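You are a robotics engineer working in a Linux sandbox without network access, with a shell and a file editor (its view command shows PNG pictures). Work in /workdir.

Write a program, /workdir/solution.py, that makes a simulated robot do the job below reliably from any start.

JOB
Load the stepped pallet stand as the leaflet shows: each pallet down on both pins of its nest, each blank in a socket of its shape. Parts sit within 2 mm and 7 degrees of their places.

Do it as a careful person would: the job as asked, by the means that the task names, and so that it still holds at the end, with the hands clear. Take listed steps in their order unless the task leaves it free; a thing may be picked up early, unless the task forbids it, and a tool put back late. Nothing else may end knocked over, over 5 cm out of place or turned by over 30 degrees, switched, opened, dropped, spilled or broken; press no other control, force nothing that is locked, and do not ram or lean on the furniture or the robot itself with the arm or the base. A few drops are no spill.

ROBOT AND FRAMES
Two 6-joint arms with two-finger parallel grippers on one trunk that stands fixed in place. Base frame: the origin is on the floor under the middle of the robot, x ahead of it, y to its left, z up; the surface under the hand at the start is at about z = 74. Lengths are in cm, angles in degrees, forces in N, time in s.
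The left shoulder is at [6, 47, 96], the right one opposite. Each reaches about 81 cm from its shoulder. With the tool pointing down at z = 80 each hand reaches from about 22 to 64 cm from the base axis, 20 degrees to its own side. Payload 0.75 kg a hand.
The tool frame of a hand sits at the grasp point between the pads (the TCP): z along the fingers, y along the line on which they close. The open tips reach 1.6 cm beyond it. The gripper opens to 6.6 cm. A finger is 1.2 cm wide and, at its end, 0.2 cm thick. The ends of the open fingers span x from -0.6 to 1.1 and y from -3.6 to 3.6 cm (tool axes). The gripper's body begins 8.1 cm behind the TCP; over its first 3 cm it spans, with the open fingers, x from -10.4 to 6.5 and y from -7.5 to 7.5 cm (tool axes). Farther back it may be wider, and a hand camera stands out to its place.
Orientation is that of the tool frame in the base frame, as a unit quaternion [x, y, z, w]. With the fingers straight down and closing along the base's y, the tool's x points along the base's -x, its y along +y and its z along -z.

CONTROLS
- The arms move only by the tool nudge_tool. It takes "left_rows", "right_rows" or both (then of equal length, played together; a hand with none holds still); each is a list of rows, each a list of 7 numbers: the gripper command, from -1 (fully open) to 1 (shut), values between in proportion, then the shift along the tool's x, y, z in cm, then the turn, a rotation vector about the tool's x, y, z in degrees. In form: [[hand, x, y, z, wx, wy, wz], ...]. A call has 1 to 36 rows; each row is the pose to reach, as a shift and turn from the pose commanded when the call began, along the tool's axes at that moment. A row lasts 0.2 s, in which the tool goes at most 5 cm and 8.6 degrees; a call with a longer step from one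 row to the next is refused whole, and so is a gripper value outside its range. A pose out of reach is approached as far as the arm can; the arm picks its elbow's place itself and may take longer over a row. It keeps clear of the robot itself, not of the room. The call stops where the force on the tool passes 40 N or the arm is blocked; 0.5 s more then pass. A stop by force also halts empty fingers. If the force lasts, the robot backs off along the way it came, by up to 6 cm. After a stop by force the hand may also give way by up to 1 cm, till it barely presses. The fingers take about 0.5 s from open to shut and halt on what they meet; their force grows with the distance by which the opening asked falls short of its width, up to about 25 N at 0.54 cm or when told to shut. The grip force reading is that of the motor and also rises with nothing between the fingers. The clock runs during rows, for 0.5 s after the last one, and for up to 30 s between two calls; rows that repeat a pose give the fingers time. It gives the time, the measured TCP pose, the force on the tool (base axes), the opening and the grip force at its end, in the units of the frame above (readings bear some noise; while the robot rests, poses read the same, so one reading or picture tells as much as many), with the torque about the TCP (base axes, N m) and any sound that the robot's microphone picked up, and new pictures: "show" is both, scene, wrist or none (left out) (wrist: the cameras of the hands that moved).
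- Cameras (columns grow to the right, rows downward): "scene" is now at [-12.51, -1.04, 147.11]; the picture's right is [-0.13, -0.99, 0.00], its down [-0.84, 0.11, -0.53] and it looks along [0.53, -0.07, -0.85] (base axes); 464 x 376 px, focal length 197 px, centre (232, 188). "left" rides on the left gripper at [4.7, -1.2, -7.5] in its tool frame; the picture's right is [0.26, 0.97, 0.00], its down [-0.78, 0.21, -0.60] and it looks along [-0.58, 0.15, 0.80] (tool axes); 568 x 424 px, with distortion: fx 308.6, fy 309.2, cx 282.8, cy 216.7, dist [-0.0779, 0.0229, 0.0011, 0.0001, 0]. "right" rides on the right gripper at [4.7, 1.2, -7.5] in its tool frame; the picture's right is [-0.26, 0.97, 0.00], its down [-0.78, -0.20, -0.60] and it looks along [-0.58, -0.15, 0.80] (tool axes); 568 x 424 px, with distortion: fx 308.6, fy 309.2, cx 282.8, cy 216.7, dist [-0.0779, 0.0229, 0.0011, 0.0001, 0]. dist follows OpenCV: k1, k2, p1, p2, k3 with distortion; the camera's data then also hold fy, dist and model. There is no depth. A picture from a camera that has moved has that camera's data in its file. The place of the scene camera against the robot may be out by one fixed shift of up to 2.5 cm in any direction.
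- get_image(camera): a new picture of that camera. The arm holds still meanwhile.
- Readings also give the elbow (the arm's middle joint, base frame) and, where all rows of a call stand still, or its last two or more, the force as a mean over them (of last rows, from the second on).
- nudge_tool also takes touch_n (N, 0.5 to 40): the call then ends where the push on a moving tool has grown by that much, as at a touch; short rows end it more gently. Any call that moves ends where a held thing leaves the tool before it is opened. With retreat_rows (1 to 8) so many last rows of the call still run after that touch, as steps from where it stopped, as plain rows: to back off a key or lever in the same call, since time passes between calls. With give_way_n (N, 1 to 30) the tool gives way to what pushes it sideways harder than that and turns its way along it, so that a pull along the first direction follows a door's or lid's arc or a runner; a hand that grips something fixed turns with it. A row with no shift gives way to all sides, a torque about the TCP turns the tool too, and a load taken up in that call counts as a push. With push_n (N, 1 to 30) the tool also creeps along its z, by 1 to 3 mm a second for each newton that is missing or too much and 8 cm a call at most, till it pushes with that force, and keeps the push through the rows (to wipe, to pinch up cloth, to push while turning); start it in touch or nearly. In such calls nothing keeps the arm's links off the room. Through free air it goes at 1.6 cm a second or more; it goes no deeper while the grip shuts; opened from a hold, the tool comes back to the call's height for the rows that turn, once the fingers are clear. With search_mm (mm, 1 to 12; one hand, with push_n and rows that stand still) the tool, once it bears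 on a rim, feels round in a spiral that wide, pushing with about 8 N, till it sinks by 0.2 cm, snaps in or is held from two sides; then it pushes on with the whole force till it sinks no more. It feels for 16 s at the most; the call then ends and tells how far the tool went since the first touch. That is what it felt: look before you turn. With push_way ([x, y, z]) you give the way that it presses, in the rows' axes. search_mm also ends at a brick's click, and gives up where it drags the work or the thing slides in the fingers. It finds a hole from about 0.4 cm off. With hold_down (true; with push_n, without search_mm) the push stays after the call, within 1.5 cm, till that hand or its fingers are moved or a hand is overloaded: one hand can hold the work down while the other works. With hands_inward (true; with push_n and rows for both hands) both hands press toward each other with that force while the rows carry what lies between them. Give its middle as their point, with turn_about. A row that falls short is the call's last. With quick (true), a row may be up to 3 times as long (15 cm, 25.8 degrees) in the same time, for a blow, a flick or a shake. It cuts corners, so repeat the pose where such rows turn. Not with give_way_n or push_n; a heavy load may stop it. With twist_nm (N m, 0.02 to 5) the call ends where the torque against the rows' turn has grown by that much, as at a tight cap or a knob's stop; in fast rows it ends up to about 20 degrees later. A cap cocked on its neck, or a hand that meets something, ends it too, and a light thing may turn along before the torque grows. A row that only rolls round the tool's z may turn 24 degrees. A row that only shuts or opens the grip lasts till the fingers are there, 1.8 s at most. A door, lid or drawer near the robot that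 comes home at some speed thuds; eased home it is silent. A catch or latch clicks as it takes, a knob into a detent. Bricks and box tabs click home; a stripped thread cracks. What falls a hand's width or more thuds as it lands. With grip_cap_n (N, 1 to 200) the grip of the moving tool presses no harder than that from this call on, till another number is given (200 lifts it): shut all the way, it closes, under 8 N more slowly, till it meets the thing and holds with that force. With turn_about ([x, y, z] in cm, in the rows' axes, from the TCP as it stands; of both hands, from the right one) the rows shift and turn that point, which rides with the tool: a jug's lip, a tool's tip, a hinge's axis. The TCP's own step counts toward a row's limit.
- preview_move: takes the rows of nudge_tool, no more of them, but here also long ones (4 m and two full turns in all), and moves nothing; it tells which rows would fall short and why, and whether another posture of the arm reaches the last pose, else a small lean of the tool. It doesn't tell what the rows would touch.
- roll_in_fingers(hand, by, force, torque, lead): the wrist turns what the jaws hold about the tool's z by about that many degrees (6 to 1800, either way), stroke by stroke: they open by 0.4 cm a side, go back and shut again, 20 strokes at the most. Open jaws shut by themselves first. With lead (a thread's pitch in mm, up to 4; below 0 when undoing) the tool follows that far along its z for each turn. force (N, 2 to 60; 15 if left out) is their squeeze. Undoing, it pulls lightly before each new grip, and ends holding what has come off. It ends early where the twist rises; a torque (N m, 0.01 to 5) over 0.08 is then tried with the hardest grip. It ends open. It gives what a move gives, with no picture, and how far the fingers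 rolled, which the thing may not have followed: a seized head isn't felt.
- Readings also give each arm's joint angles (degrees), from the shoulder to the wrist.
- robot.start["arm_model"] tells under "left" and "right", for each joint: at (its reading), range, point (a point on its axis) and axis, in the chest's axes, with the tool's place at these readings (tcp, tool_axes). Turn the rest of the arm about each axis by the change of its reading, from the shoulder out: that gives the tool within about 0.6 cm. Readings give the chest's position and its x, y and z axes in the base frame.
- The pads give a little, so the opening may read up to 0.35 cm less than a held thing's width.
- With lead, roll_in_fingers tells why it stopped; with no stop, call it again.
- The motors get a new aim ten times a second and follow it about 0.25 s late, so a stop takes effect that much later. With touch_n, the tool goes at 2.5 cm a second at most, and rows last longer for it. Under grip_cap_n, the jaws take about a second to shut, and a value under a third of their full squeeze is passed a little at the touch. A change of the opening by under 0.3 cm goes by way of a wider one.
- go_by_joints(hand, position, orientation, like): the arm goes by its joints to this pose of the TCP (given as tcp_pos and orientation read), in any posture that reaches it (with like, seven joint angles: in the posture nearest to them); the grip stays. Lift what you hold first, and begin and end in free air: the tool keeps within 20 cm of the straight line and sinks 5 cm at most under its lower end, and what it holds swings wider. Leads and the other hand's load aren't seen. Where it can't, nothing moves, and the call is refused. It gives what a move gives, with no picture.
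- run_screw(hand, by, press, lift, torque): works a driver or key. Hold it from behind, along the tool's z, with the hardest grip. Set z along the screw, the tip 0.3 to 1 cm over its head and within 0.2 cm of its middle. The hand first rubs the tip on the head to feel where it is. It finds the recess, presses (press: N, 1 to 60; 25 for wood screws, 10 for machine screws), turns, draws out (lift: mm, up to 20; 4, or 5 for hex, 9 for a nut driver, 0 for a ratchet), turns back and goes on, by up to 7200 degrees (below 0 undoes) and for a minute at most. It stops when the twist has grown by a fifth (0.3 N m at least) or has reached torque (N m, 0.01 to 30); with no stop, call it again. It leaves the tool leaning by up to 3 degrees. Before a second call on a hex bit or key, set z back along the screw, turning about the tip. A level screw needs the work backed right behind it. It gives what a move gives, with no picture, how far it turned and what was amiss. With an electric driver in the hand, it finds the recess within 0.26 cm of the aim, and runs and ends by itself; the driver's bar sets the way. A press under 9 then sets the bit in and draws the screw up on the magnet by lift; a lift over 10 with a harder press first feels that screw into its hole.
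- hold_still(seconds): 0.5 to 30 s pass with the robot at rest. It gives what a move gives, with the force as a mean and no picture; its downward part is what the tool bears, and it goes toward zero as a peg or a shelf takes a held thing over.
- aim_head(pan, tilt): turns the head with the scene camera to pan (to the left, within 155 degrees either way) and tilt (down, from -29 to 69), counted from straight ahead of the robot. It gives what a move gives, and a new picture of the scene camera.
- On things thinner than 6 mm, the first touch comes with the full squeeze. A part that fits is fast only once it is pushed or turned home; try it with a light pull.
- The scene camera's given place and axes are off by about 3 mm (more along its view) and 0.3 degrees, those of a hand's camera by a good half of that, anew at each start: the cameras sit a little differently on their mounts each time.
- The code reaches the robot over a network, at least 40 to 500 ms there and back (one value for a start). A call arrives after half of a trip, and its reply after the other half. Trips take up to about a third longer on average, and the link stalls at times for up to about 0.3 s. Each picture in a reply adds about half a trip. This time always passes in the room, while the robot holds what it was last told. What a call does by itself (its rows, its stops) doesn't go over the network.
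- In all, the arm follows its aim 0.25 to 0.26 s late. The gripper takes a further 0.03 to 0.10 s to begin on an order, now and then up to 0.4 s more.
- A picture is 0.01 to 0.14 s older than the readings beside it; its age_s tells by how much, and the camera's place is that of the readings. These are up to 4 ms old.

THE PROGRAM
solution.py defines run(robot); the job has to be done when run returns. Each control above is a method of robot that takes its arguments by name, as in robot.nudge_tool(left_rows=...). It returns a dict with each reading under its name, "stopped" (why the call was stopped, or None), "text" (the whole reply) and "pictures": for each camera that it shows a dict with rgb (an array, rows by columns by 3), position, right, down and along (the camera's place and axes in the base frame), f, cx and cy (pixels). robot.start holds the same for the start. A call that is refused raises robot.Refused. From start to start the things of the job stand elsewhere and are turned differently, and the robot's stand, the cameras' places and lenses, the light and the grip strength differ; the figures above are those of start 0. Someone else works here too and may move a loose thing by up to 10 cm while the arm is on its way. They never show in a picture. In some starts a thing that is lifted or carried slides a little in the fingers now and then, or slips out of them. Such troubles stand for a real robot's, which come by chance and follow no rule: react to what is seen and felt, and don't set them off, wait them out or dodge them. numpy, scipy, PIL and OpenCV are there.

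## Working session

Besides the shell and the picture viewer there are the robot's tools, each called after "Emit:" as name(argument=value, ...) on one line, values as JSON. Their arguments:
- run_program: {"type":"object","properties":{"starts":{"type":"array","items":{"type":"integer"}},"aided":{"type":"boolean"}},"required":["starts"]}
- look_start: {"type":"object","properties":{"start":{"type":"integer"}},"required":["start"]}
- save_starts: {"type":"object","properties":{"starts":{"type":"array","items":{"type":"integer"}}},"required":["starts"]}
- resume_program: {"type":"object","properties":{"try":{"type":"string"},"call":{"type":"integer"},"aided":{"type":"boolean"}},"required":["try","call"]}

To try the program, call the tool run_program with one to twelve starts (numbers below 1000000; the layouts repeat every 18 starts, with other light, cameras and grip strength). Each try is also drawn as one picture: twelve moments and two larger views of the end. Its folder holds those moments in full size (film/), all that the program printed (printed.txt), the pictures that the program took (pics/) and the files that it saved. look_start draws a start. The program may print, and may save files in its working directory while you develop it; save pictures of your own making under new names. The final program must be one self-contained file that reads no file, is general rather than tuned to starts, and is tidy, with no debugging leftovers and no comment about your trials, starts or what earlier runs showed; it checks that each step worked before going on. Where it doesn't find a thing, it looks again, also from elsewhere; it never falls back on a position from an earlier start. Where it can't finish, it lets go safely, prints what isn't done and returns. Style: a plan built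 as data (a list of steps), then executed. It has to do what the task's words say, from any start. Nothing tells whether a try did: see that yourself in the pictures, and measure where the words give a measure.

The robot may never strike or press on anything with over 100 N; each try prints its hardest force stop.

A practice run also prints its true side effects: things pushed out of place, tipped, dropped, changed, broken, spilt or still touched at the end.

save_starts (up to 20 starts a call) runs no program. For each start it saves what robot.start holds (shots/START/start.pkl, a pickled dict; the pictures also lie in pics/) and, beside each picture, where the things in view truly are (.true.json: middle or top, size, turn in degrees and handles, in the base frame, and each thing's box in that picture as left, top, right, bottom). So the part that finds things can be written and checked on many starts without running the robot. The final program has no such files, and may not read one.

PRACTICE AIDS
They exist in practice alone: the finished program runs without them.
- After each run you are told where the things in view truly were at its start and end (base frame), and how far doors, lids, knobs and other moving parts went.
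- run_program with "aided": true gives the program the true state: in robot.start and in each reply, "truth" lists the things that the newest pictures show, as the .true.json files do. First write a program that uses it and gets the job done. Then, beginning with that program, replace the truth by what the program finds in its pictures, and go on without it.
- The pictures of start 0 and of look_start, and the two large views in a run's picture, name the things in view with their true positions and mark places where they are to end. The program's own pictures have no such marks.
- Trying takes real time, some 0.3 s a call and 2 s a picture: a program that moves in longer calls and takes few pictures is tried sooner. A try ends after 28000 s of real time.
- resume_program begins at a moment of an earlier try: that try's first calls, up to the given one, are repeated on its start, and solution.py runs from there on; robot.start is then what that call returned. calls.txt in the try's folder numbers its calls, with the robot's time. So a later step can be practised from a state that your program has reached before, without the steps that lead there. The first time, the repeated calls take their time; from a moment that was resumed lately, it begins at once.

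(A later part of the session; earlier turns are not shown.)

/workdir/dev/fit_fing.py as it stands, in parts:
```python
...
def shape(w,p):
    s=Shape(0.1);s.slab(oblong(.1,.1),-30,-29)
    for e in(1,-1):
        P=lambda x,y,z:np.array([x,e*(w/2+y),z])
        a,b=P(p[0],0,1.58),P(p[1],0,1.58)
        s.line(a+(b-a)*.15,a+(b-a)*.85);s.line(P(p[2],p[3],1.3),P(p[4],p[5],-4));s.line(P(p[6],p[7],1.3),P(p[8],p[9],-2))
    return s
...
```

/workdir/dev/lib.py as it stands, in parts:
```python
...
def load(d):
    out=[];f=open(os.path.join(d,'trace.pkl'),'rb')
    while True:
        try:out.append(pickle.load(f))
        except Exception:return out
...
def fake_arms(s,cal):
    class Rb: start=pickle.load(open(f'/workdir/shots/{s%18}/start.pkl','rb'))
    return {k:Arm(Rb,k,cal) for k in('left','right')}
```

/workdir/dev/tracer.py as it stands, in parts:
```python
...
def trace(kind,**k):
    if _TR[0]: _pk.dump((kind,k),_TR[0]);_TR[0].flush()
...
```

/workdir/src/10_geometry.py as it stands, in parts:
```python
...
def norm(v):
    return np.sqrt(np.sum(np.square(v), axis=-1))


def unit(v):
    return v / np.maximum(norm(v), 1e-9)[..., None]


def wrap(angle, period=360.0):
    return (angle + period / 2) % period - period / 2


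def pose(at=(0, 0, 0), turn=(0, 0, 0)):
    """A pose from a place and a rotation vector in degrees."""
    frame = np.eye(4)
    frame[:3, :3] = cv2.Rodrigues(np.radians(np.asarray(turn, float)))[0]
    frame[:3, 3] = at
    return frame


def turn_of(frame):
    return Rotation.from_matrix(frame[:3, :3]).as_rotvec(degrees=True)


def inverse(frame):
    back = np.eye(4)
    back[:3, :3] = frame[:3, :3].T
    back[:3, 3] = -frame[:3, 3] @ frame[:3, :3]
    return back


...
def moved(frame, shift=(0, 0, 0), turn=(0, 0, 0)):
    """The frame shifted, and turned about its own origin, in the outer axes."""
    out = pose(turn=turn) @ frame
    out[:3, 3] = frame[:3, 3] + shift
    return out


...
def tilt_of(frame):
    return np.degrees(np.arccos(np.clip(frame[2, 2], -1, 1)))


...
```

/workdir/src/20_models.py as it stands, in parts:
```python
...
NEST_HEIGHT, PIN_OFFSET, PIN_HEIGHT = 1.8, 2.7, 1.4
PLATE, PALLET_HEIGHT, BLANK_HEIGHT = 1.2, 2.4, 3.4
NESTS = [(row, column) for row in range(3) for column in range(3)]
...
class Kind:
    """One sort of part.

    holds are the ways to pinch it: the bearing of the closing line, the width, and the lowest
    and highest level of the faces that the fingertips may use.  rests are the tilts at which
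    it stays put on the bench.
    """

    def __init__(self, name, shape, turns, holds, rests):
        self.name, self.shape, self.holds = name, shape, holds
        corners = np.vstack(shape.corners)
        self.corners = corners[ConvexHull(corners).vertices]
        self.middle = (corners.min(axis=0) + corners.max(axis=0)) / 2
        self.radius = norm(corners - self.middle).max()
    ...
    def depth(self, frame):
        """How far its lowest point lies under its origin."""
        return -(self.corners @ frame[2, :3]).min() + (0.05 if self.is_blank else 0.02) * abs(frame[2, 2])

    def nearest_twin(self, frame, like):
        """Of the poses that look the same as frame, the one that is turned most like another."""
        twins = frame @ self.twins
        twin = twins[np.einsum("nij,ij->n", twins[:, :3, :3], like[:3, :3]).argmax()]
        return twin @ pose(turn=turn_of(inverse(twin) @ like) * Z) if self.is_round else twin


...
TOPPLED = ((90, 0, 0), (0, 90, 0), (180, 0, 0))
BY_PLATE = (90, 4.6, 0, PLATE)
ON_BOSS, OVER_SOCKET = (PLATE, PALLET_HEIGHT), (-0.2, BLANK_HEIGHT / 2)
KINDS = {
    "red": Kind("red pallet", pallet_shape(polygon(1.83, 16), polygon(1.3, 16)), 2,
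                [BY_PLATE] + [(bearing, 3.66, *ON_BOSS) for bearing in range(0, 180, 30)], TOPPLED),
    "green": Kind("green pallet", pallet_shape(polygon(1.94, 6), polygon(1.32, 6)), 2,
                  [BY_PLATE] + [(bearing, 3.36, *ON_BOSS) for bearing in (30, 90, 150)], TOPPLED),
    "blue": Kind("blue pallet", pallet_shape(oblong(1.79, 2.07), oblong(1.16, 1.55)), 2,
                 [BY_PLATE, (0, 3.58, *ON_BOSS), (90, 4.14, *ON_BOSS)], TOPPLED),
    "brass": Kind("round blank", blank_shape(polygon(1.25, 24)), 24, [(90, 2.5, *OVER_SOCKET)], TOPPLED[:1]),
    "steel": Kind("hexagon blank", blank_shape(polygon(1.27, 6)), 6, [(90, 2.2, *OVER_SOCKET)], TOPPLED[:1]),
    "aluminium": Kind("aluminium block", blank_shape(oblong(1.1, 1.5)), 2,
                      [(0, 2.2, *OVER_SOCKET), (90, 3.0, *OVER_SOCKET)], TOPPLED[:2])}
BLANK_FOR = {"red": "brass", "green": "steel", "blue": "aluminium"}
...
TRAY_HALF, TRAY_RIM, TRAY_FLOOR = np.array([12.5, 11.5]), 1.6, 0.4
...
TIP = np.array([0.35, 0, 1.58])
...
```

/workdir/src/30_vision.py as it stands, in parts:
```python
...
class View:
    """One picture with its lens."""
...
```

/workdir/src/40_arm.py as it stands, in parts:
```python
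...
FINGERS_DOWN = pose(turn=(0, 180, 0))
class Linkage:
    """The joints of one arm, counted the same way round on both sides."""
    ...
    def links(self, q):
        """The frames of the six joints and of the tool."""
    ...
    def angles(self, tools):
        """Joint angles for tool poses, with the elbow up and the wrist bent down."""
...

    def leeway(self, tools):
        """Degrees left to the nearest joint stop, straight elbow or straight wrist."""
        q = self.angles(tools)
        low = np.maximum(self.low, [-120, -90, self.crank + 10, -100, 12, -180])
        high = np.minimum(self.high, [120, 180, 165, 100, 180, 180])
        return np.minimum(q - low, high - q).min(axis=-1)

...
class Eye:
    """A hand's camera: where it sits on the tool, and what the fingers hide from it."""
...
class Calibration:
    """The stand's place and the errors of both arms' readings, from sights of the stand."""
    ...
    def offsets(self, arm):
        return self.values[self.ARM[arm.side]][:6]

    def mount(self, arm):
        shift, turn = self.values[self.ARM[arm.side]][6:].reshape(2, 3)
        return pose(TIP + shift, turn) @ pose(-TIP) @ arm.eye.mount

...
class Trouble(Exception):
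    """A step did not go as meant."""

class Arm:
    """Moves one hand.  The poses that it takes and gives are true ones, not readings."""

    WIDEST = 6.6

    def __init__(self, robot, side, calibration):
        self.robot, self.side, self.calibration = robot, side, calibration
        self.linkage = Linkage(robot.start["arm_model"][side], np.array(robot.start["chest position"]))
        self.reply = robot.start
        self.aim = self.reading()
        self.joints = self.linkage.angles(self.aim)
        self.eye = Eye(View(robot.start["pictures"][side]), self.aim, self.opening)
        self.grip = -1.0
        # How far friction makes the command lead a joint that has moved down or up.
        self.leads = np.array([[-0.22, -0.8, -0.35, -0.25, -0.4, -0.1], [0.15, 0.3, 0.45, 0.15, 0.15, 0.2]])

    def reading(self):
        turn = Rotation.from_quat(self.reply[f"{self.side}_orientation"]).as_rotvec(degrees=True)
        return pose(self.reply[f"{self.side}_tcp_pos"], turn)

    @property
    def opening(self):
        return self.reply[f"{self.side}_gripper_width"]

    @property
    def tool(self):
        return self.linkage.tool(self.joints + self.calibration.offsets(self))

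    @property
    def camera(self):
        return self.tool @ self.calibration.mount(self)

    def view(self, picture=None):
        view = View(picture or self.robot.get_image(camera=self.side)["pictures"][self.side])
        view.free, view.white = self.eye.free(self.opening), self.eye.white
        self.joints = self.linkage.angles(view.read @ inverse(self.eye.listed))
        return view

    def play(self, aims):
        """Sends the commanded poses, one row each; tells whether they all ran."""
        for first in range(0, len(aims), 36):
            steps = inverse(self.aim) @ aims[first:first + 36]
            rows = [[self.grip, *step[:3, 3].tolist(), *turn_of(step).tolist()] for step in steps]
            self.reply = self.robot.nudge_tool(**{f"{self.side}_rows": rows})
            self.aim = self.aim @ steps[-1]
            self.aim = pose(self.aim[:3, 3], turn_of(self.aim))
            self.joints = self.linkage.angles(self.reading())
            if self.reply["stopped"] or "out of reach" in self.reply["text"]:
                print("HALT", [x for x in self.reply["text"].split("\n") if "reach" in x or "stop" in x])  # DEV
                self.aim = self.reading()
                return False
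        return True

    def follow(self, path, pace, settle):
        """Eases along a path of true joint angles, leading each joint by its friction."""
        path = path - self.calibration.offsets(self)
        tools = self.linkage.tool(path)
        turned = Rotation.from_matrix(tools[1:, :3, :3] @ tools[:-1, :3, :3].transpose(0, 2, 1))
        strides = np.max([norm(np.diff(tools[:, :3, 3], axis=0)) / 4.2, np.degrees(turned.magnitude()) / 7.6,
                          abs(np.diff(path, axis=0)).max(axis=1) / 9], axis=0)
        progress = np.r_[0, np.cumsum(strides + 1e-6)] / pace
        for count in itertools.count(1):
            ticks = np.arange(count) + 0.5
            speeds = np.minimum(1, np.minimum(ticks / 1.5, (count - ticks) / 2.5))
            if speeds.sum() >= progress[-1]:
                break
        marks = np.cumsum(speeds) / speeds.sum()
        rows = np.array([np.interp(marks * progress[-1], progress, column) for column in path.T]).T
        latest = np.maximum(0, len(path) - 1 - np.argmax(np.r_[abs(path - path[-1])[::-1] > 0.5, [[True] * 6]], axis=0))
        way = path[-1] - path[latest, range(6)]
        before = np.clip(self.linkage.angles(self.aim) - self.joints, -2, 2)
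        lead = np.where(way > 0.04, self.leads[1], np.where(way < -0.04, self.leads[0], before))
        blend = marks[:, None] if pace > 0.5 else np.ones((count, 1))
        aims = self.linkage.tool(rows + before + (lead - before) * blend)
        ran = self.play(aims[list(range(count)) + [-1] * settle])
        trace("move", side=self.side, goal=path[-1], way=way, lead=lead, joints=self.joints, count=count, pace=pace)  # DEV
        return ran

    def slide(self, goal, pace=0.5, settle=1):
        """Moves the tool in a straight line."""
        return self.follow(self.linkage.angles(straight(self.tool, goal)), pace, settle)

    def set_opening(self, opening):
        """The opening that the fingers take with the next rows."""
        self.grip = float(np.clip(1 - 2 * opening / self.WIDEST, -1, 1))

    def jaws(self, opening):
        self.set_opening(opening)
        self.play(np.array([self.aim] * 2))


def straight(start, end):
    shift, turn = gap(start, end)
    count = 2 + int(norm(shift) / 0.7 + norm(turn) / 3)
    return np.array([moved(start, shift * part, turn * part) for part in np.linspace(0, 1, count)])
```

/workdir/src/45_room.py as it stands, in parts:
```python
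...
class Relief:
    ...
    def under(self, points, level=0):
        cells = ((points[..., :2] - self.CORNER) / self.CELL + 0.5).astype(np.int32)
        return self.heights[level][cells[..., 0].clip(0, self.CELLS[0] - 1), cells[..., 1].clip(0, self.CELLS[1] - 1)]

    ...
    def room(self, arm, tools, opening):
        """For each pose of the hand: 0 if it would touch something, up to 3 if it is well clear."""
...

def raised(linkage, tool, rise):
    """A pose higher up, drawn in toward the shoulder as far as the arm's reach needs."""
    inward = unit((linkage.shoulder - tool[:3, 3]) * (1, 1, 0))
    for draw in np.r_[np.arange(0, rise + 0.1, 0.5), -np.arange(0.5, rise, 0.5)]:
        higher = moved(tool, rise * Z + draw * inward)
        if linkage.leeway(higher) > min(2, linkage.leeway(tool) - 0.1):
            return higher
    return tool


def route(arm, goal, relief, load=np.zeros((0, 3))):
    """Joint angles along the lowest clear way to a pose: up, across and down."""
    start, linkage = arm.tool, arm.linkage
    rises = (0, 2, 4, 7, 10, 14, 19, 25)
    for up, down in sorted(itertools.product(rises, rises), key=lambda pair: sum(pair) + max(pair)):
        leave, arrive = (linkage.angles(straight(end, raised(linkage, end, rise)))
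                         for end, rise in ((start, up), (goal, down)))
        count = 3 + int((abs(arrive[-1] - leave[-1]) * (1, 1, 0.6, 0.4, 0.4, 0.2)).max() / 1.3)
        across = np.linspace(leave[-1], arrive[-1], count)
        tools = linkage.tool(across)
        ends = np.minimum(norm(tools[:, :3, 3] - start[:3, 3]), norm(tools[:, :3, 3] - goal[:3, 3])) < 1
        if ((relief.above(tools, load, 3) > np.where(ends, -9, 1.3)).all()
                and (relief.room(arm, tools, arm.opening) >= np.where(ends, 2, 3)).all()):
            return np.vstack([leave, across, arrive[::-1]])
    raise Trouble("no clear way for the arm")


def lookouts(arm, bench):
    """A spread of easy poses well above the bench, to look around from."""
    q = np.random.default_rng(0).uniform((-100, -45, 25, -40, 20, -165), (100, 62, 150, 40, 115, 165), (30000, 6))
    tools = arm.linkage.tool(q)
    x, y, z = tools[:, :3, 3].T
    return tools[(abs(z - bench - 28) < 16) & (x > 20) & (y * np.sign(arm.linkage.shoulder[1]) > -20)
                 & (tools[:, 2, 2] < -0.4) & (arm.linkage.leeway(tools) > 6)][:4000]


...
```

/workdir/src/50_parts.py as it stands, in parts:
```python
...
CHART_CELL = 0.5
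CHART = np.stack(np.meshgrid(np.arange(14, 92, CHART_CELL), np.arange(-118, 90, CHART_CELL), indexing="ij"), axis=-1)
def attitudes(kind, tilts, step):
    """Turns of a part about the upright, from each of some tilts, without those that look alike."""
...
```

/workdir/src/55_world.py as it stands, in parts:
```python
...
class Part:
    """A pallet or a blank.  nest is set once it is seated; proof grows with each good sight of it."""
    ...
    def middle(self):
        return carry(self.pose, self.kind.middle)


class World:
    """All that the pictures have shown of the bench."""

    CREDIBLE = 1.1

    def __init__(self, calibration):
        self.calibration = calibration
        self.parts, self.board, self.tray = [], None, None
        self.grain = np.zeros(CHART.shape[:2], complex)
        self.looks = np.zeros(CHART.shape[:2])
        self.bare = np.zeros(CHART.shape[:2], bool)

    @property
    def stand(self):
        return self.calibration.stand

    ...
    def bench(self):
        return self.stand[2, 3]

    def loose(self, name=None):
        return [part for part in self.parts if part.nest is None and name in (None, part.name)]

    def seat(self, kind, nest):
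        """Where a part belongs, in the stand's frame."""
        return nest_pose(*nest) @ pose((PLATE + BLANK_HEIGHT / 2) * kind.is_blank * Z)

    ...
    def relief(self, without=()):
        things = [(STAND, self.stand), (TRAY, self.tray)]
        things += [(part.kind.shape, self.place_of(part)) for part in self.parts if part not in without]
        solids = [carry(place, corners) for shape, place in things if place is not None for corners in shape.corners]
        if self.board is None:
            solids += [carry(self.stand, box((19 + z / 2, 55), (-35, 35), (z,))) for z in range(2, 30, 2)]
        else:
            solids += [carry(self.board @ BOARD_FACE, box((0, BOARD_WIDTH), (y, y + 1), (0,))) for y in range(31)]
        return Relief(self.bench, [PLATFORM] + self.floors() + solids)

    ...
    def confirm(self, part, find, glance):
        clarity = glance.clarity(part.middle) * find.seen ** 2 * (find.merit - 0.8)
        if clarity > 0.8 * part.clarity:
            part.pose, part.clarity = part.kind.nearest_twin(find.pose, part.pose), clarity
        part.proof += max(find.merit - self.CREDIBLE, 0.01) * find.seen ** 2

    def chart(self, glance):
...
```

View /workdir/pics/m.png

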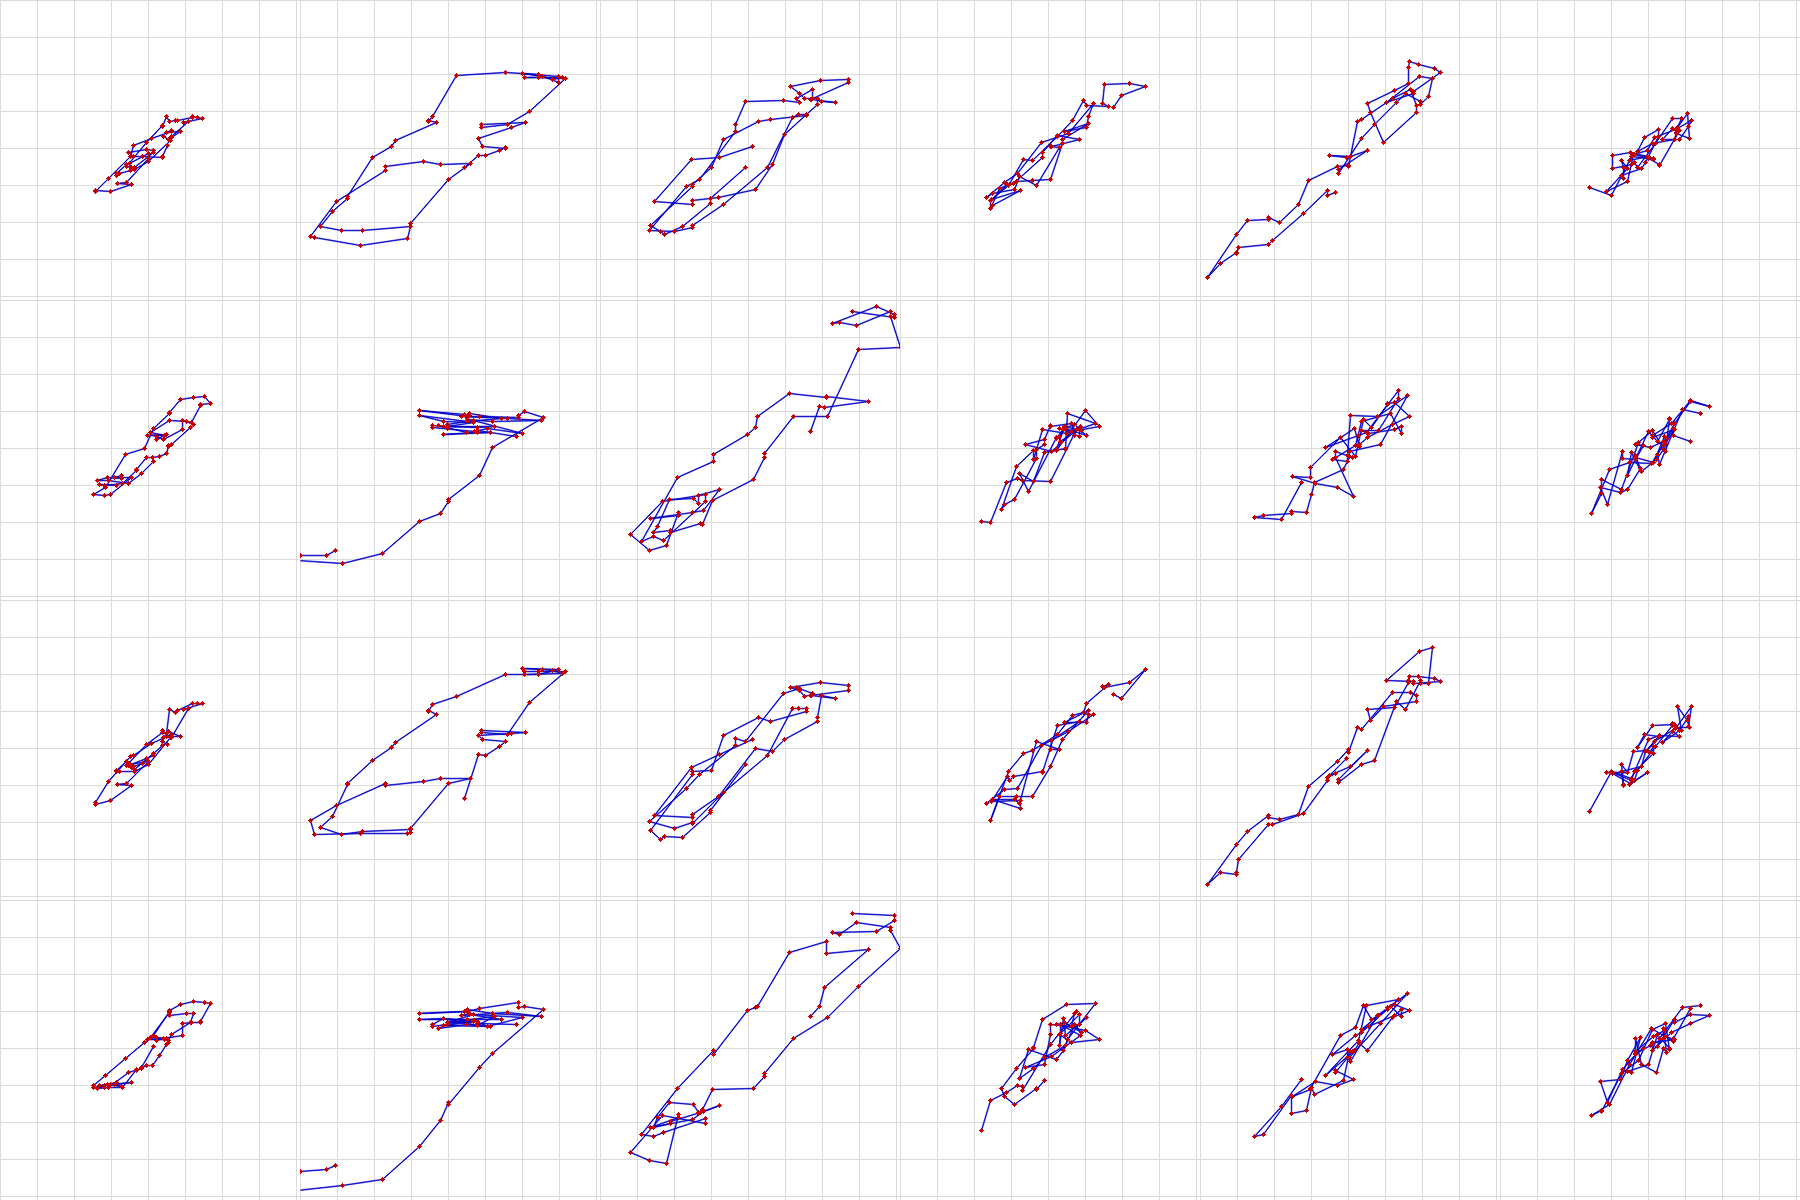

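```bash
cd /workdir; python3 - <<'E'
s=open('src/40_arm.py').read()
a=s.index('class Arm:');b=s.index('def straight')
s=s[:a]+'''class Arm:
    """Moves one hand.  The poses that it takes and gives are true ones, not readings."""

    WIDEST = 6.6
    FRICTION = np.array([0.12, 0.64, 0.24, 0.12, 0.11, 0.06])  # degrees by which a joint trails its command
    SAG = 0.025 * np.eye(6)[1]  # degrees for each cm that the wrist is out from the shoulder

    def __init__(self, robot, side, calibration):
        self.robot, self.side, self.calibration = robot, side, calibration
        self.linkage = Linkage(robot.start["arm_model"][side], np.array(robot.start["chest position"]))
        self.reply = robot.start
        self.joints = self.linkage.angles(self.reading())
        self.eye = Eye(View(robot.start["pictures"][side]), self.reading(), self.opening)
        self.command, self.drag, self.touching = self.joints, np.zeros(6), False
        self.grip = -1.0

    def reading(self):
        turn = Rotation.from_quat(self.reply[f"{self.side}_orientation"]).as_rotvec(degrees=True)
        return pose(self.reply[f"{self.side}_tcp_pos"], turn)

    @property
    def opening(self):
        return self.reply[f"{self.side}_gripper_width"]

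    @property
    def tool(self):
        return self.linkage.tool(self.joints + self.calibration.offsets(self))

    @property
    def camera(self):
        return self.tool @ self.calibration.mount(self)

    def leeway(self, tools):
        return self.linkage.leeway(tools, self.calibration.offsets(self))

    def view(self, picture=None):
        view = View(picture or self.robot.get_image(camera=self.side)["pictures"][self.side])
        view.free, view.white = self.eye.free(self.opening), self.eye.white
        self.joints = self.linkage.angles(view.read @ inverse(self.eye.listed))
        return view

    def commands(self, path):
        """What the joints must be told, against sag and friction, to go along a path of readings."""
        drags, extreme = [self.drag], path[0]
        for joints in path[1:]:
            drags.append(np.where(abs(joints - extreme) > 0.03, np.sign(joints - extreme), drags[-1]))
            extreme = np.where((joints - extreme) * drags[-1] > 0, joints, extreme)
        self.drag = drags[-1]
        out = norm((self.linkage.links(path)[4][:, :3, 3] - self.linkage.shoulder)[:, :2])
        commands = path + self.FRICTION * np.array(drags) - self.SAG * out[:, None]
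        return np.vstack([self.command, commands]) if self.touching else commands

    def play(self, commands):
        """Sends one row for each command after the first, which is the present one."""
        for first in range(0, len(commands) - 1, 36):
            aims = self.linkage.tool(commands[first:first + 37])
            rows = [[self.grip, *step[:3, 3].tolist(), *turn_of(step).tolist()] for step in inverse(aims[0]) @ aims[1:]]
            self.reply = self.robot.nudge_tool(**{f"{self.side}_rows": rows})
            self.joints, self.command = self.linkage.angles(self.reading()), commands[-1]
            if self.reply["stopped"] or "out of reach" in self.reply["text"]:
                self.touching = False
                raise Trouble(f"the {self.side} arm stopped: {self.reply['stopped'] or 'out of reach'}")

    def follow(self, path, pace, settle):
        """Eases along a path of true joint angles."""
        path = path - self.calibration.offsets(self)
        commands = self.commands(path)
        tools = self.linkage.tool(commands)
        turned = Rotation.from_matrix(tools[1:, :3, :3] @ tools[:-1, :3, :3].transpose(0, 2, 1))
        strides = np.max([norm(np.diff(tools[:, :3, 3], axis=0)) / 4.2, np.degrees(turned.magnitude()) / 7.8,
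                          abs(np.diff(commands, axis=0)).max(axis=1) / 9], axis=0)
        progress = np.r_[0, np.cumsum(strides + 1e-6)] / pace
        for count in itertools.count(1):
            ticks = np.arange(count) + 0.5
            speeds = np.minimum(1, np.minimum(ticks / 1.5, (count - ticks) / 2.5))
            if speeds.sum() >= progress[-1]:
                break
        marks = np.r_[0, np.cumsum(speeds) / speeds.sum(), np.ones(settle)] * progress[-1]
        self.touching = False
        self.play(np.array([np.interp(marks, progress, column) for column in commands.T]).T)
        trace("move", side=self.side, start=path[0], goal=path[-1], drag=self.drag, joints=self.joints, count=count, pace=pace)  # DEV

    def slide(self, goal, pace=0.4):
        """Moves the tool in a straight line through free air."""
        if self.leeway(goal) < -2:
            raise Trouble(f"the {self.side} arm does not reach")
        self.follow(self.linkage.angles(straight(self.tool, goal)), pace, 1)

    def lower(self, goal, pace=0.12):
        """Moves the tool gently toward a pose where it may touch; tells by how much it stays above it."""
        self.slide(goal, pace)
        self.touching = True
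        return self.tool[2, 3] - goal[2, 3]

    def set_opening(self, opening):
        """The opening that the fingers take with the next rows."""
        self.grip = float(np.clip(1 - 2 * opening / self.WIDEST, -1, 1))

    def jaws(self, opening):
        self.set_opening(opening)
        self.play(np.array([self.command] * 4))


'''+s[b:]
s=s.replace('''    def leeway(self, tools):
        """Degrees left to the nearest joint stop, straight elbow or straight wrist."""
        q = self.angles(tools)
''','''    def leeway(self, tools, offsets):
        """Degrees left to the nearest joint stop, straight elbow or straight wrist."""
        q = self.angles(tools) - offsets
''')
open('src/40_arm.py','w').write(s)

s=open('src/45_room.py').read()
s=s.replace("def raised(linkage, tool, rise):","def raised(arm, tool, rise):").replace("unit((linkage.shoulder - tool","unit((arm.linkage.shoulder - tool").replace("if linkage.leeway(higher) > min(2, linkage.leeway(tool) - 0.1)","if arm.leeway(higher) > min(2, arm.leeway(tool) - 1)").replace("raised(linkage, end, rise)","raised(arm, end, rise)").replace("arm.linkage.leeway(tools) > 6","arm.leeway(tools) > 8")
open('src/45_room.py','w').write(s)

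s=open('src/20_models.py').read()
s=s.replace('''    holds are the ways to pinch it: the bearing of the closing line, the width, and the lowest
    and highest level of the faces that the fingertips may use.  rests are the tilts at which
    it stays put on the bench.''','''    holds are the ways to pinch its sides: the bearing of the closing line, the width, the lowest and
    highest level that the fingertips may use, and a cost.  rests are the tilts at which it stays put.''')
s=s.replace("BY_PLATE = (90, 4.6, 0, PLATE)","BY_PLATE = (90, 4.6, 0, PLATE, 0)").replace("(PLATE, PALLET_HEIGHT), (-0.2, BLANK_HEIGHT / 2)","(PLATE, PALLET_HEIGHT, 3), (-0.2, BLANK_HEIGHT / 2)")
s=s.replace("[(90, 2.5, *OVER_SOCKET)]","[(90, 2.5, *OVER_SOCKET, 0)]").replace(" [(90, 2.2, *OVER_SOCKET)]","\n                  [(90, 2.2, *OVER_SOCKET, 0), (0, 2.54, *OVER_SOCKET, 6)]").replace("[(0, 2.2, *OVER_SOCKET), (90, 3.0, *OVER_SOCKET)]","[(0, 2.2, *OVER_SOCKET, 0), (90, 3.0, *OVER_SOCKET, 0)]")
open('src/20_models.py','w').write(s)

s=open('src/55_world.py').read()
s+='''
    def spots(self, part, shoulders, count=8):
        """Free places for a part, among the other parts and within easy reach from some shoulders."""
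        free = np.zeros(self.bare.shape, np.uint8)
        cv2.fillConvexPoly(free, cv2.convexHull(np.argwhere(self.trodden)[:, ::-1].astype(np.int32)), 1)
        relief = self.relief(without=[part])
        heights = relief.under(CHART)
        free &= (self.bare | self.trodden) & (heights < self.bench + TRAY_FLOOR + 0.05)
        elbow_room, head_room = (cv2.distanceTransform(mask.astype(np.uint8), cv2.DIST_L2, 5) * CHART_CELL
                                 for mask in (free, heights < self.bench + 4))
        cost = sum(np.maximum(abs(norm(CHART - shoulder[:2]) - 46), 7) for shoulder in shoulders)
        cost += 0.1 * norm(CHART - part.middle[:2]) - 2 * np.minimum(elbow_room, 8) - np.minimum(head_room, 11)
        cost[elbow_room < part.kind.radius + 0.8] = np.inf
        spots = []
        while len(spots) < count and cost.min() < np.inf:
            cell = np.unravel_index(cost.argmin(), cost.shape)
            spots.append(np.r_[CHART[cell], heights[cell]])
            cost[norm(CHART - CHART[cell]) < 5] = np.inf
        return spots
'''
s=s.replace('''        self.bare = np.zeros(CHART.shape[:2], bool)
''','''        self.bare = np.zeros(CHART.shape[:2], bool)
        self.trodden = np.zeros(CHART.shape[:2], bool)  # where parts have stood
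''')
s=s.replace('''        part.proof += max(find.merit - self.CREDIBLE, 0.01) * find.seen ** 2
''','''        part.proof += max(find.merit - 1.15, 0.02 * find.merit) * find.seen ** 2
        if part.proof > self.SURE:
            self.trodden |= norm(CHART - part.middle[:2]) < part.kind.radius + 1.5
''')
s=s.replace("    CREDIBLE = 1.1\n","    CREDIBLE, SURE = 0.95, 0.4\n")
s=s.replace("for part in self.parts if part not in without]","for part in self.parts\n                   if part not in without and part.proof > 0.15]")
open('src/55_world.py','w').write(s)
E
cat > src/60_grasp.py <<'E'
# ------------------------------------------------------------------ choosing grasps

Grasp = namedtuple("Grasp", "tool width cost")  # tool is the tool's pose in the part's frame
Move = namedtuple("Move", "cost arm grasp play goal")  # play is how much wider than the part the fingers open
PAD = TIP - 0.3 * Z
PITCHES = (0, 10, 20, 30, 37.5, 45, 52.5, 60, 75, 90, 127.5, 135, 142.5, 160, 180)
TRANSFER = 10.0


def grasps_of(kind):
    """The ways to hold a part, short of those that its symmetry adds."""
    grasps, pinch = [], FINGERS_DOWN @ pose(-PAD)
    for bearing, width, low, high, cost in kind.holds:
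        by_plate = width == BY_PLATE[1]
        for pitch in {wrap(sign * pitch) for pitch in PITCHES for sign in (-1, 1)}:
            if abs(pitch) > (180 if by_plate else 90 if kind.is_blank else 53):
                continue
            sine, cosine = np.sin(np.radians(pitch)), np.cos(np.radians(pitch))
            inset = 0.3 + 0.5 * abs(sine * cosine) + 0.3 * abs(cosine)
            level = low + inset if cosine > 0.4 else (low + high) / 2
            for toward_hand in (0, 1.8) if by_plate and 25 < abs(pitch) < 100 else (0,):
                contact = pose((toward_hand * np.sign(pitch), 0, level), pitch * Y)
                grasps.append(Grasp(pose(turn=(bearing - 90) * Z) @ contact @ pinch, width, cost + 2 * toward_hand))
    if kind.is_blank:
        grasps += [Grasp(pose(turn=bearing * Z) @ pose(turn=90 * X) @ pinch, BLANK_HEIGHT, 1)
                   for bearing in range(0, 720 // len(kind.twins), 15)]
    else:
        grasps += [Grasp(pose((PIN_OFFSET, side, PLATE / 2), bearing * Z) @ pose(turn=90 * X) @ pinch, PLATE, 3)
                   for side, bearings in ((-1.2, range(15, 76, 15)), (1.2, range(90, 166, 15))) for bearing in bearings]
    return grasps


GRASPS = {name: grasps_of(kind) for name, kind in KINDS.items()}


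def strain(arm, tools):
    """How awkward each pose is for the arm by itself; infinite where it is out of the question."""
    lean, slant = np.degrees(np.arccos(np.clip(-tools[..., 2, 2], -1, 1))), abs(tools[..., 2, 1])
    leeway = arm.leeway(tools)
    cost = (lean / 32) ** 2 + 12 * slant + 3 * np.maximum(1 - leeway / 16, 0) ** 2
    return np.where((leeway > 2) & (lean < 63) & (slant < 0.4), cost, np.inf)


def crowding(arm, tools, width, relief):
    """The cost of the lack of room at each pose, and the play with which the fingers best go there."""
    cost, play = np.full(len(tools), np.inf), np.zeros(len(tools))
    for extra, costs in ((1.8, (np.inf, 3.5, 0.3, 0)), (0.8, (np.inf, 6, 2.5, 2.5))):
        left = np.flatnonzero(cost > 3)
        new = np.array(costs)[relief.room(arm, tools[left], width + extra)]
        play[left[new < cost[left]]] = extra
        cost[left] = np.minimum(cost[left], new)
    return cost, play


class Planner:
    """Finds the cheapest chain of grasps, with stops on the bench, that takes a part to its seat."""

    def __init__(self, world, arms, part, seat):
        self.world, self.arms, self.part = world, arms, part
        self.relief = world.relief(without=[part])
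        self.ways = list(itertools.product(arms, GRASPS[part.name]))
        self.places, self.to_go = seat[None], np.zeros(1)
        self.costs = self.table(self.places, 24) + [[2 * grasp.cost] for _, grasp in self.ways]

    def options(self, arm, grasp, places, tries):
        """For each place: the cost of holding the part there, the symmetry used, and the fingers' play."""
        twins = self.part.kind.twins
        tools = places[:, None] @ (twins @ grasp.tool)
        cost, play = strain(arm, tools), np.zeros(tools.shape[:2])
        cost[cost.argsort(axis=1).argsort(axis=1) >= tries] = np.inf
        able = np.isfinite(cost)
        if able.any():
            extra, play[able] = crowding(arm, tools[able], grasp.width, self.relief)
            cost[able] += extra
        best = cost.argmin(axis=1)
        return cost.min(axis=1), twins[best], play[np.arange(len(places)), best]

    def table(self, places, tries):
        return np.array([self.options(arm, grasp, places, tries)[0] for arm, grasp in self.ways])

    def allow_stops(self):
        kind = self.part.kind
        shoulders = [min((arm.linkage.shoulder for arm in self.arms), key=lambda shoulder: norm(shoulder - end[:3, 3]))
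                     for end in (self.part.pose, self.places[0])]
        upright = tilt_of(kind.nearest_twin(self.part.pose, np.eye(4))) < 20
        frames = attitudes(kind, kind.rests[:1 if upright else 3], 22.5)
        stops = [moved(frame, spot + kind.depth(frame) * Z) for spot in self.world.spots(self.part, shoulders)
                 for frame in frames]
        if len(self.places) > 1 or not stops:
            return
        self.places = np.concatenate([self.places, stops])
        self.costs = np.hstack([self.costs, self.table(np.array(stops), 3)])
        self.to_go = np.r_[0, np.full(len(stops), np.inf)]
        for _ in range(3):
            self.to_go = np.minimum(self.to_go, (self.costs + self.onward()[:, None]).min(axis=0))

    def onward(self):
        """For each way to hold the part, the cost of getting it from the hand to its seat."""
        return (self.costs + self.to_go).min(axis=1) + [TRANSFER + grasp.cost for _, grasp in self.ways]

    def first_move(self):
        totals = self.table(self.part.pose[None], 24)[:, 0] + self.onward()
        arm, grasp = self.ways[totals.argmin()]
        _, twins, plays = self.options(arm, grasp, self.part.pose[None], 24)
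        grasp = grasp._replace(tool=twins[0] @ grasp.tool)
        return Move(totals.min(), arm, grasp, plays[0], self.part.pose)

    def next_move(self, arm, grasp):
        """Where best to put the part as it is held now, and whether that is its seat."""
        costs, twins, plays = self.options(arm, grasp, self.places, 24)
        costs[0] += 2 * grasp.cost
        best = (costs + self.to_go).argmin()
        return Move(costs[best] + self.to_go[best], arm, grasp, plays[best], self.places[best] @ twins[best]), best == 0
E
cat > dev/plan.py <<'E'
from lib import *
import time
R={**pickle.load(open('/tmp/a.pkl','rb')),**pickle.load(open('/tmp/b.pkl','rb'))}
col=dict(zip(NESTS,[{'r':'red','g':'green','b':'blue'}[c] for c in'brggbrrgb']))
for s in eval(sys.argv[1]):
    r=R[s];cal=Calibration(74.);cal.values=r['values'];arms=list(fake_arms(s,cal).values());W=World(cal);W.board=r['board'];W.tray=r['tray'];W.bare=r['bare'];t=time.time()
    for n in KINDS:
        for m,p,pr in sorted([x for x in r['parts'] if x[0]==n],key=lambda x:-x[2])[:3]:
            q=Part(m,p);q.proof=1;W.parts.append(q);W.trodden|=norm(CHART-q.middle[:2])<q.kind.radius+1.5
    o=f'{s}:'
    for blank in(0,1):
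        for nest in NESTS[::-1]:
            n=BLANK_FOR[col[nest]] if blank else col[nest];seat=W.stand@W.seat(KINDS[n],nest);o+=' '
            for k in range(4):
                P=[Planner(W,arms,p,seat) for p in W.loose(n)]
                if not P: o+='none';break
                M=[p.first_move() for p in P]
                if min(m.cost for m in M)>21:
                    for p in P:p.allow_stops()
                    M=[p.first_move() for p in P]
                p,m=min(zip(P,M),key=lambda x:x[1].cost)
                if m.cost==np.inf: o+='FAIL'+str([(q.part.name,q.part.middle.round(),q.table(q.part.pose[None],24).min().round(1),q.costs[:,0].min().round(1),len(q.places)) for q in P]);p.part.nest=nest;break
                m2,fin=p.next_move(m.arm,m.grasp);lean=lambda T:round(180-tilt_of(T))
                o+=f"{m.arm.side[0].upper()}{m.cost:.0f}"+(f"({m.grasp.width}/{lean(m.goal@m.grasp.tool)}>{lean(m2.goal@m.grasp.tool)})" if m.cost>14 and(not fin or k==0) else '');p.part.pose=m2.goal
                if fin: p.part.nest=nest;break
    print(o,round(time.time()-t),flush=True)
E
export OMP_NUM_THREADS=1 OPENBLAS_NUM_THREADS=1; time (python3 dev/det.py "range(9)" /tmp/a.pkl & python3 dev/det.py "range(9,18)" /tmp/b.pkl; wait)
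```

```text
0 t=16 tray 0.57 (array([ -1.1, -32.3]), 2) |re 2.3 1.8 1.2 |gr 2.6 2.2 2.0 |bl 2.5 1.8 1.4 |br 1.7 1.3 0.4 |st 1.2 1.0 0.6 |al 1.3 1.3 1.0? 0.1? 0.0?
1 t=17 tray 0.61 (array([ -1.2, -32.2]), 0) |re 1.5 1.2 0.4 |gr 1.4 1.3 1.2 |bl 1.7 1.3 0.9 |br 1.6 0.7 0.4 |st 1.0 0.9 0.8 |al 1.3 1.0 0.7? 0.0?
2 t=31 tray 0.55 (array([ -2.2, -32.7]), 0) |re 2.1 2.0 0.5 |gr 1.7 1.5 0.6 |bl 1.8 1.4 1.0 |br 0.8 0.4 0.2 |st 1.8 1.7 0.3 0.0? |al 1.5? 1.1 0.8 0.0?
3 t=19 tray 0.55 (array([ -1.4, -32. ]), -2) |re 2.3 1.5 1.5 |gr 2.1 1.6 1.6 |bl 2.2? 1.7 1.6 |br 1.3 0.8 0.3 |st 1.0 0.5 0.5 |al 1.2 0.5? 0.5
4 t=25 tray 0.54 (array([ -0.8, -32.1]), 2) |re 1.5 1.3 0.7 |gr 1.9 1.5 1.4 |bl 1.8 1.7 0.9 |br 1.1 0.8 0.3 |st 1.5 0.8 0.0 |al 1.2 0.8? 0.8
5 t=23 tray 0.53 (array([ -3.1, -29.7]), -6) |re 1.7 1.5 1.0 |gr 1.9 1.6 1.5 |bl 1.6 1.3 1.2 |br 2.0 1.5 1.4 |st 2.1 0.9 0.0 0.0? |al 1.3 1.1 0.9?
6 t=19 tray 0.67 (array([ -2.8, -31.6]), 0) |re 2.2 1.5 1.5 |gr 1.8 1.7 1.1 |bl 2.2 2.1 2.0 |br 1.7 1.6 1.2 |st 0.9 0.8 0.4/89 |al 2.0 1.1? 0.4
7 t=14 tray 0.62 (array([ -0.9, -36.3]), 2) |re 1.9 1.8 1.8 |gr 2.3 2.2 2.1 |bl 2.7 2.0 1.2 |br 1.6 1.1 1.0 |st 2.1 1.1 0.3 |al 0.9 0.8? 0.7
8 t=23 tray 0.53 (array([ -4.2, -35.1]), -16) |re 2.1 0.6 0.4 |gr 2.2 1.4 1.4 |bl 1.0 1.0 0.4 |br 1.4 1.2 0.8 |st 0.3 0.3 0.2 |al 1.2 1.2 0.7
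9 t=19 tray 0.52 (array([ -2.2, -37.6]), 4) |re 2.7 2.1 1.0 |gr 1.7 1.5 0.8 |bl 1.9 1.8 1.4 |br 1.4 1.3 0.9 |st 1.0 1.0 0.4 |al 1.0? 0.8 0.4
10 t=21 tray 0.51 (array([ -5.8, -30.2]), 2) |re 1.9 1.3 0.8 |gr 1.7 1.5 1.2 |bl 1.8 1.8 1.5 |br 1.0 0.8 0.7 |st 1.4/89 0.8 0.8 0.0? |al 0.9 0.8 0.8
11 t=25 tray 0.57 (array([ -1.4, -32.4]), 0) |re 1.5 1.3 0.9 |gr 1.6 1.4 1.4 |bl 1.7 1.3 0.8 |br 1.6 1.0 0.5 |st 1.7 0.2 0.0 |al 1.3 0.9 0.8? 0.0?/88
12 t=21 tray 0.53 (array([ -0. , -30.7]), 7) |re 1.2 1.0 0.8 |gr 2.8 2.7 1.1 |bl 1.6 1.5? 1.3 |br 1.1 1.0 0.7 |st 1.1 1.0 1.0 0.0?/89 |al 1.6 0.7? 0.4 0.0?
13 t=17 tray 0.63 (array([ -1.2, -32.5]), 0) |re 2.6 1.7 1.1 |gr 2.1 2.1 0.6 |bl 2.5 2.3 1.5 |br 1.3 0.9 0.4 |st 1.3 1.2 0.5 |al 1.8 1.4? 1.1
14 t=21 tray 0.53 (array([ -1.6, -32.8]), 0) |re 3.2 1.9 1.6 |gr 1.7 1.5 0.5 |bl 2.7 2.6 1.0 |br 1.3 1.1 0.6/53 |st 1.9 1.4 1.3 |al 1.2 1.0 1.0 0.1?/35 0.0? 0.0?/89
15 t=24 tray 0.54 (array([ -6.9, -31.6]), 4) |re 2.5 2.1 1.0 |gr 2.5 2.2 1.9 |bl 1.9 1.5 1.5? |br 2.1 1.9 1.8 |st 1.5 0.9 0.2 |al 2.7 2.2? 1.4 0.0?
16 t=20 tray 0.52 (array([ -1.7, -32.7]), 0) |re 2.0 1.7 1.6 |gr 2.1 1.5 1.1 |bl 2.1 2.0 1.9 |br 1.3 1.1 1.0 |st 1.5 1.3 0.3 |al 1.6 1.2 0.5? 0.0?
17 t=24 tray 0.58 (array([ -2. , -32.3]), 0) |re 1.5 1.4 0.8 |gr 1.5 1.0 0.9 |bl 1.3 1.2 0.9? |br 1.9 1.4 1.2 |st 1.6 1.5 0.9 0.0? 0.0?/89 |al 1.1 1.1? 1.0 0.0?
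real	3m15.127s
user	6m19.865s
sys	0m0.979s
```

```bash
cd /workdir; export OMP_NUM_THREADS=1 OPENBLAS_NUM_THREADS=1; time (python3 dev/plan.py "range(9)" & python3 dev/plan.py "range(9,18)"; wait)
```

```text
0: R11 R20(3.36/20>20) R11 R11 R12 L21(4.6/0>0)R11 L22(4.6/21>20)R11 R15(4.6/20>20) R15(4.6/38>38) R10 R10 R10 R10 R11 R11 R11 R11 R12 6
9: L23(4.6/10>10)R12 L23(4.6/1>0)R12 R11 R22(3.66/10>10) L23(4.6/10>10)R12 L11 L23(4.6/0>0)R12 L21(3.66/20>20) L11 R10 R10 R10 R10 R10 R11 FAIL[('steel', array([ 54., -13.,  76.]), np.float64(inf), np.float64(0.3), 17)] R10 R12 12
1: R11 R13 R11 R11 R14 R20(3.36/1>0) R21(3.36/21>20) R14 L21(4.6/10>10)R11 R10 R10 R10 R10 R11 R10 R10 R11 R14(3.0/10>10) 5
10: R11 R15(4.6/38>37) R12 R16(4.6/11>10) R12 R21(3.36/20>20) L21(4.6/0>0)R11 R18(4.6/20>20) R22(3.58/0>0) R10 R10 R10 R10 R10 R11 R31(2.54/38>52)R10 R10 R11 6
2: L23(4.6/10>10)R11 L22(4.6/10>10)R11 L14(4.6/37>38) L25(4.6/21>20)R11 L22(4.6/0>0)R11 L12 L22(4.6/1>0)R11 R28(3.66/19>20) L11 R10 R10 R10 R11 R11 R10 R11 R11 R12 13
11: R11 L21(4.6/1>0)R11 R11 R25(3.66/11>10) R12 L24(4.6/20>20)R11 L27(3.36/31>30)R11 R28(3.66/38>38) R15(4.6/37>37) R11 R11 R10 R10 R11 R11 R11 R11 R15(2.2/10>10) 10
3: R11 R14(4.6/30>30) R11 R13 R11 R21(3.36/21>20) L21(4.6/0>0)R11 R20(3.66/10>10) L23(4.6/20>20)R11 R10 R10 R10 R11 R10 R11 R14(2.2/10>10) R11 FAIL[('aluminium', array([ 45., -73.,  75.]), np.float64(inf), np.float64(0.3), 65)] 8
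12: R18(4.6/38>37) R11 R10 R12 L21(4.6/0>0)R11 R20(3.36/10>10) L22(4.6/10>10)R11 R15(4.6/10>10) L26(3.58/30>30)R11 R10 R10 R10 R11 R10 R10 R11 R11 R11 7
4: R11 R20(3.36/10>10) R11 R14(4.6/9>10) L21(4.6/0>0)R11 L21(4.6/1>0)R11 L21(4.6/1>0)R11 R20(3.66/10>10) L24(4.6/30>30)R11 R10 R10 R10 R10 R11 R10 R11 R11 R11 8
13: R11 R14(4.6/31>30) R11 R11 R11 L21(4.6/0>0)R11 L21(4.6/0>0)R11 R24(3.66/9>10) R23(3.58/20>20) R10 R10 R10 R10 R10 R10 R11 R10 R15(3.0/20>20) 8
5: R11 R11 R11 R16(4.6/20>20) R11 R16(4.6/38>38) L21(4.6/9>10)R11 FAIL[('red', array([ 62., -23.,  76.]), np.float64(inf), np.float64(0.3), 65)] R14(4.6/11>10) R10 R11 R10 R11 R11 R11 R11 R12 R11 6
6: R12 R21(3.36/10>10) R11 R11 R15(4.6/38>38) L21(4.6/0>0)R11 L24(3.36/10>10)R11 R13 L21(4.6/0>0)R11 R10 R10 R10 R10 R10 R10 FAIL[('steel', array([ 43., -47.,  75.]), np.float64(inf), np.float64(0.3), 81)] R10 R10 9
14: L26(4.6/1>0)R15 L25(4.6/0>0)R14 R13 L23(4.6/1>0)R12 L23(4.6/11>10)R12 L15(4.6/38>37) L23(4.6/11>10)R12 L28(3.66/31>30)R12 L12 R10 R11 R11 R13 R10 R11 R10 FAIL[('brass', array([ 65., -21.,  75.]), np.float64(inf), np.float64(0.3), 9)] R12 13
7: R12 L22(4.6/10>10)R11 R11 R11 L21(4.6/0>0)R11 L21(4.6/0>0)R11 FAIL[('green', array([58., -7., 76.]), np.float64(inf), np.float64(0.3), 65)] R13 L22(4.6/11>10)R11 R10 R10 R10 R10 R10 R10 R11 R11 R10 11
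15: L23(4.6/1>0)R12 R17(4.6/20>20) R13 L21(4.6/0>0)R11 L21(4.6/0>0)R11 L13 FAIL[('green', array([62.,  7., 75.]), np.float64(inf), np.float64(0.3), 65)] L22(3.66/31>30) L11 R11 R10 R10 R11 FAIL[('aluminium', array([ 63., -31.,  75.]), np.float64(inf), np.float64(0.3), 65), ('aluminium', array([ 65., -23.,  75.]), np.float64(inf), np.float64(0.3), 65)] R10 R11 R11 FAIL[('aluminium', array([ 65., -23.,  75.]), np.float64(inf), np.float64(0.3), 65)] 12
8: R11 R11 R11 R11 R11 L21(4.6/0>0)R11 R24(3.36/38>37) R20(3.66/11>10) R24(4.14/1>0) R10 R10 R10 R11 R10 R11 R11 R11 R11 7
16: R11 R13 R11 R16(4.6/0>0) R11 R20(3.36/0>0) L24(3.36/0>0)R11 L23(4.6/20>20)R11 L21(4.6/1>0)R11 R10 R10 R10 R10 R11 R10 R11 R11 R11 8
17: R11 R20(3.36/20>20) R11 R13 L21(4.6/0>0)R11 L21(4.6/1>0)R11 L22(4.6/20>20)R11 L21(4.6/1>0)R11 R26(3.58/30>30)R11 R10 R10 R11 R11 R10 R10 R10 R11 R11 10
real	1m28.309s
user	2m40.730s
sys	0m0.514s
```

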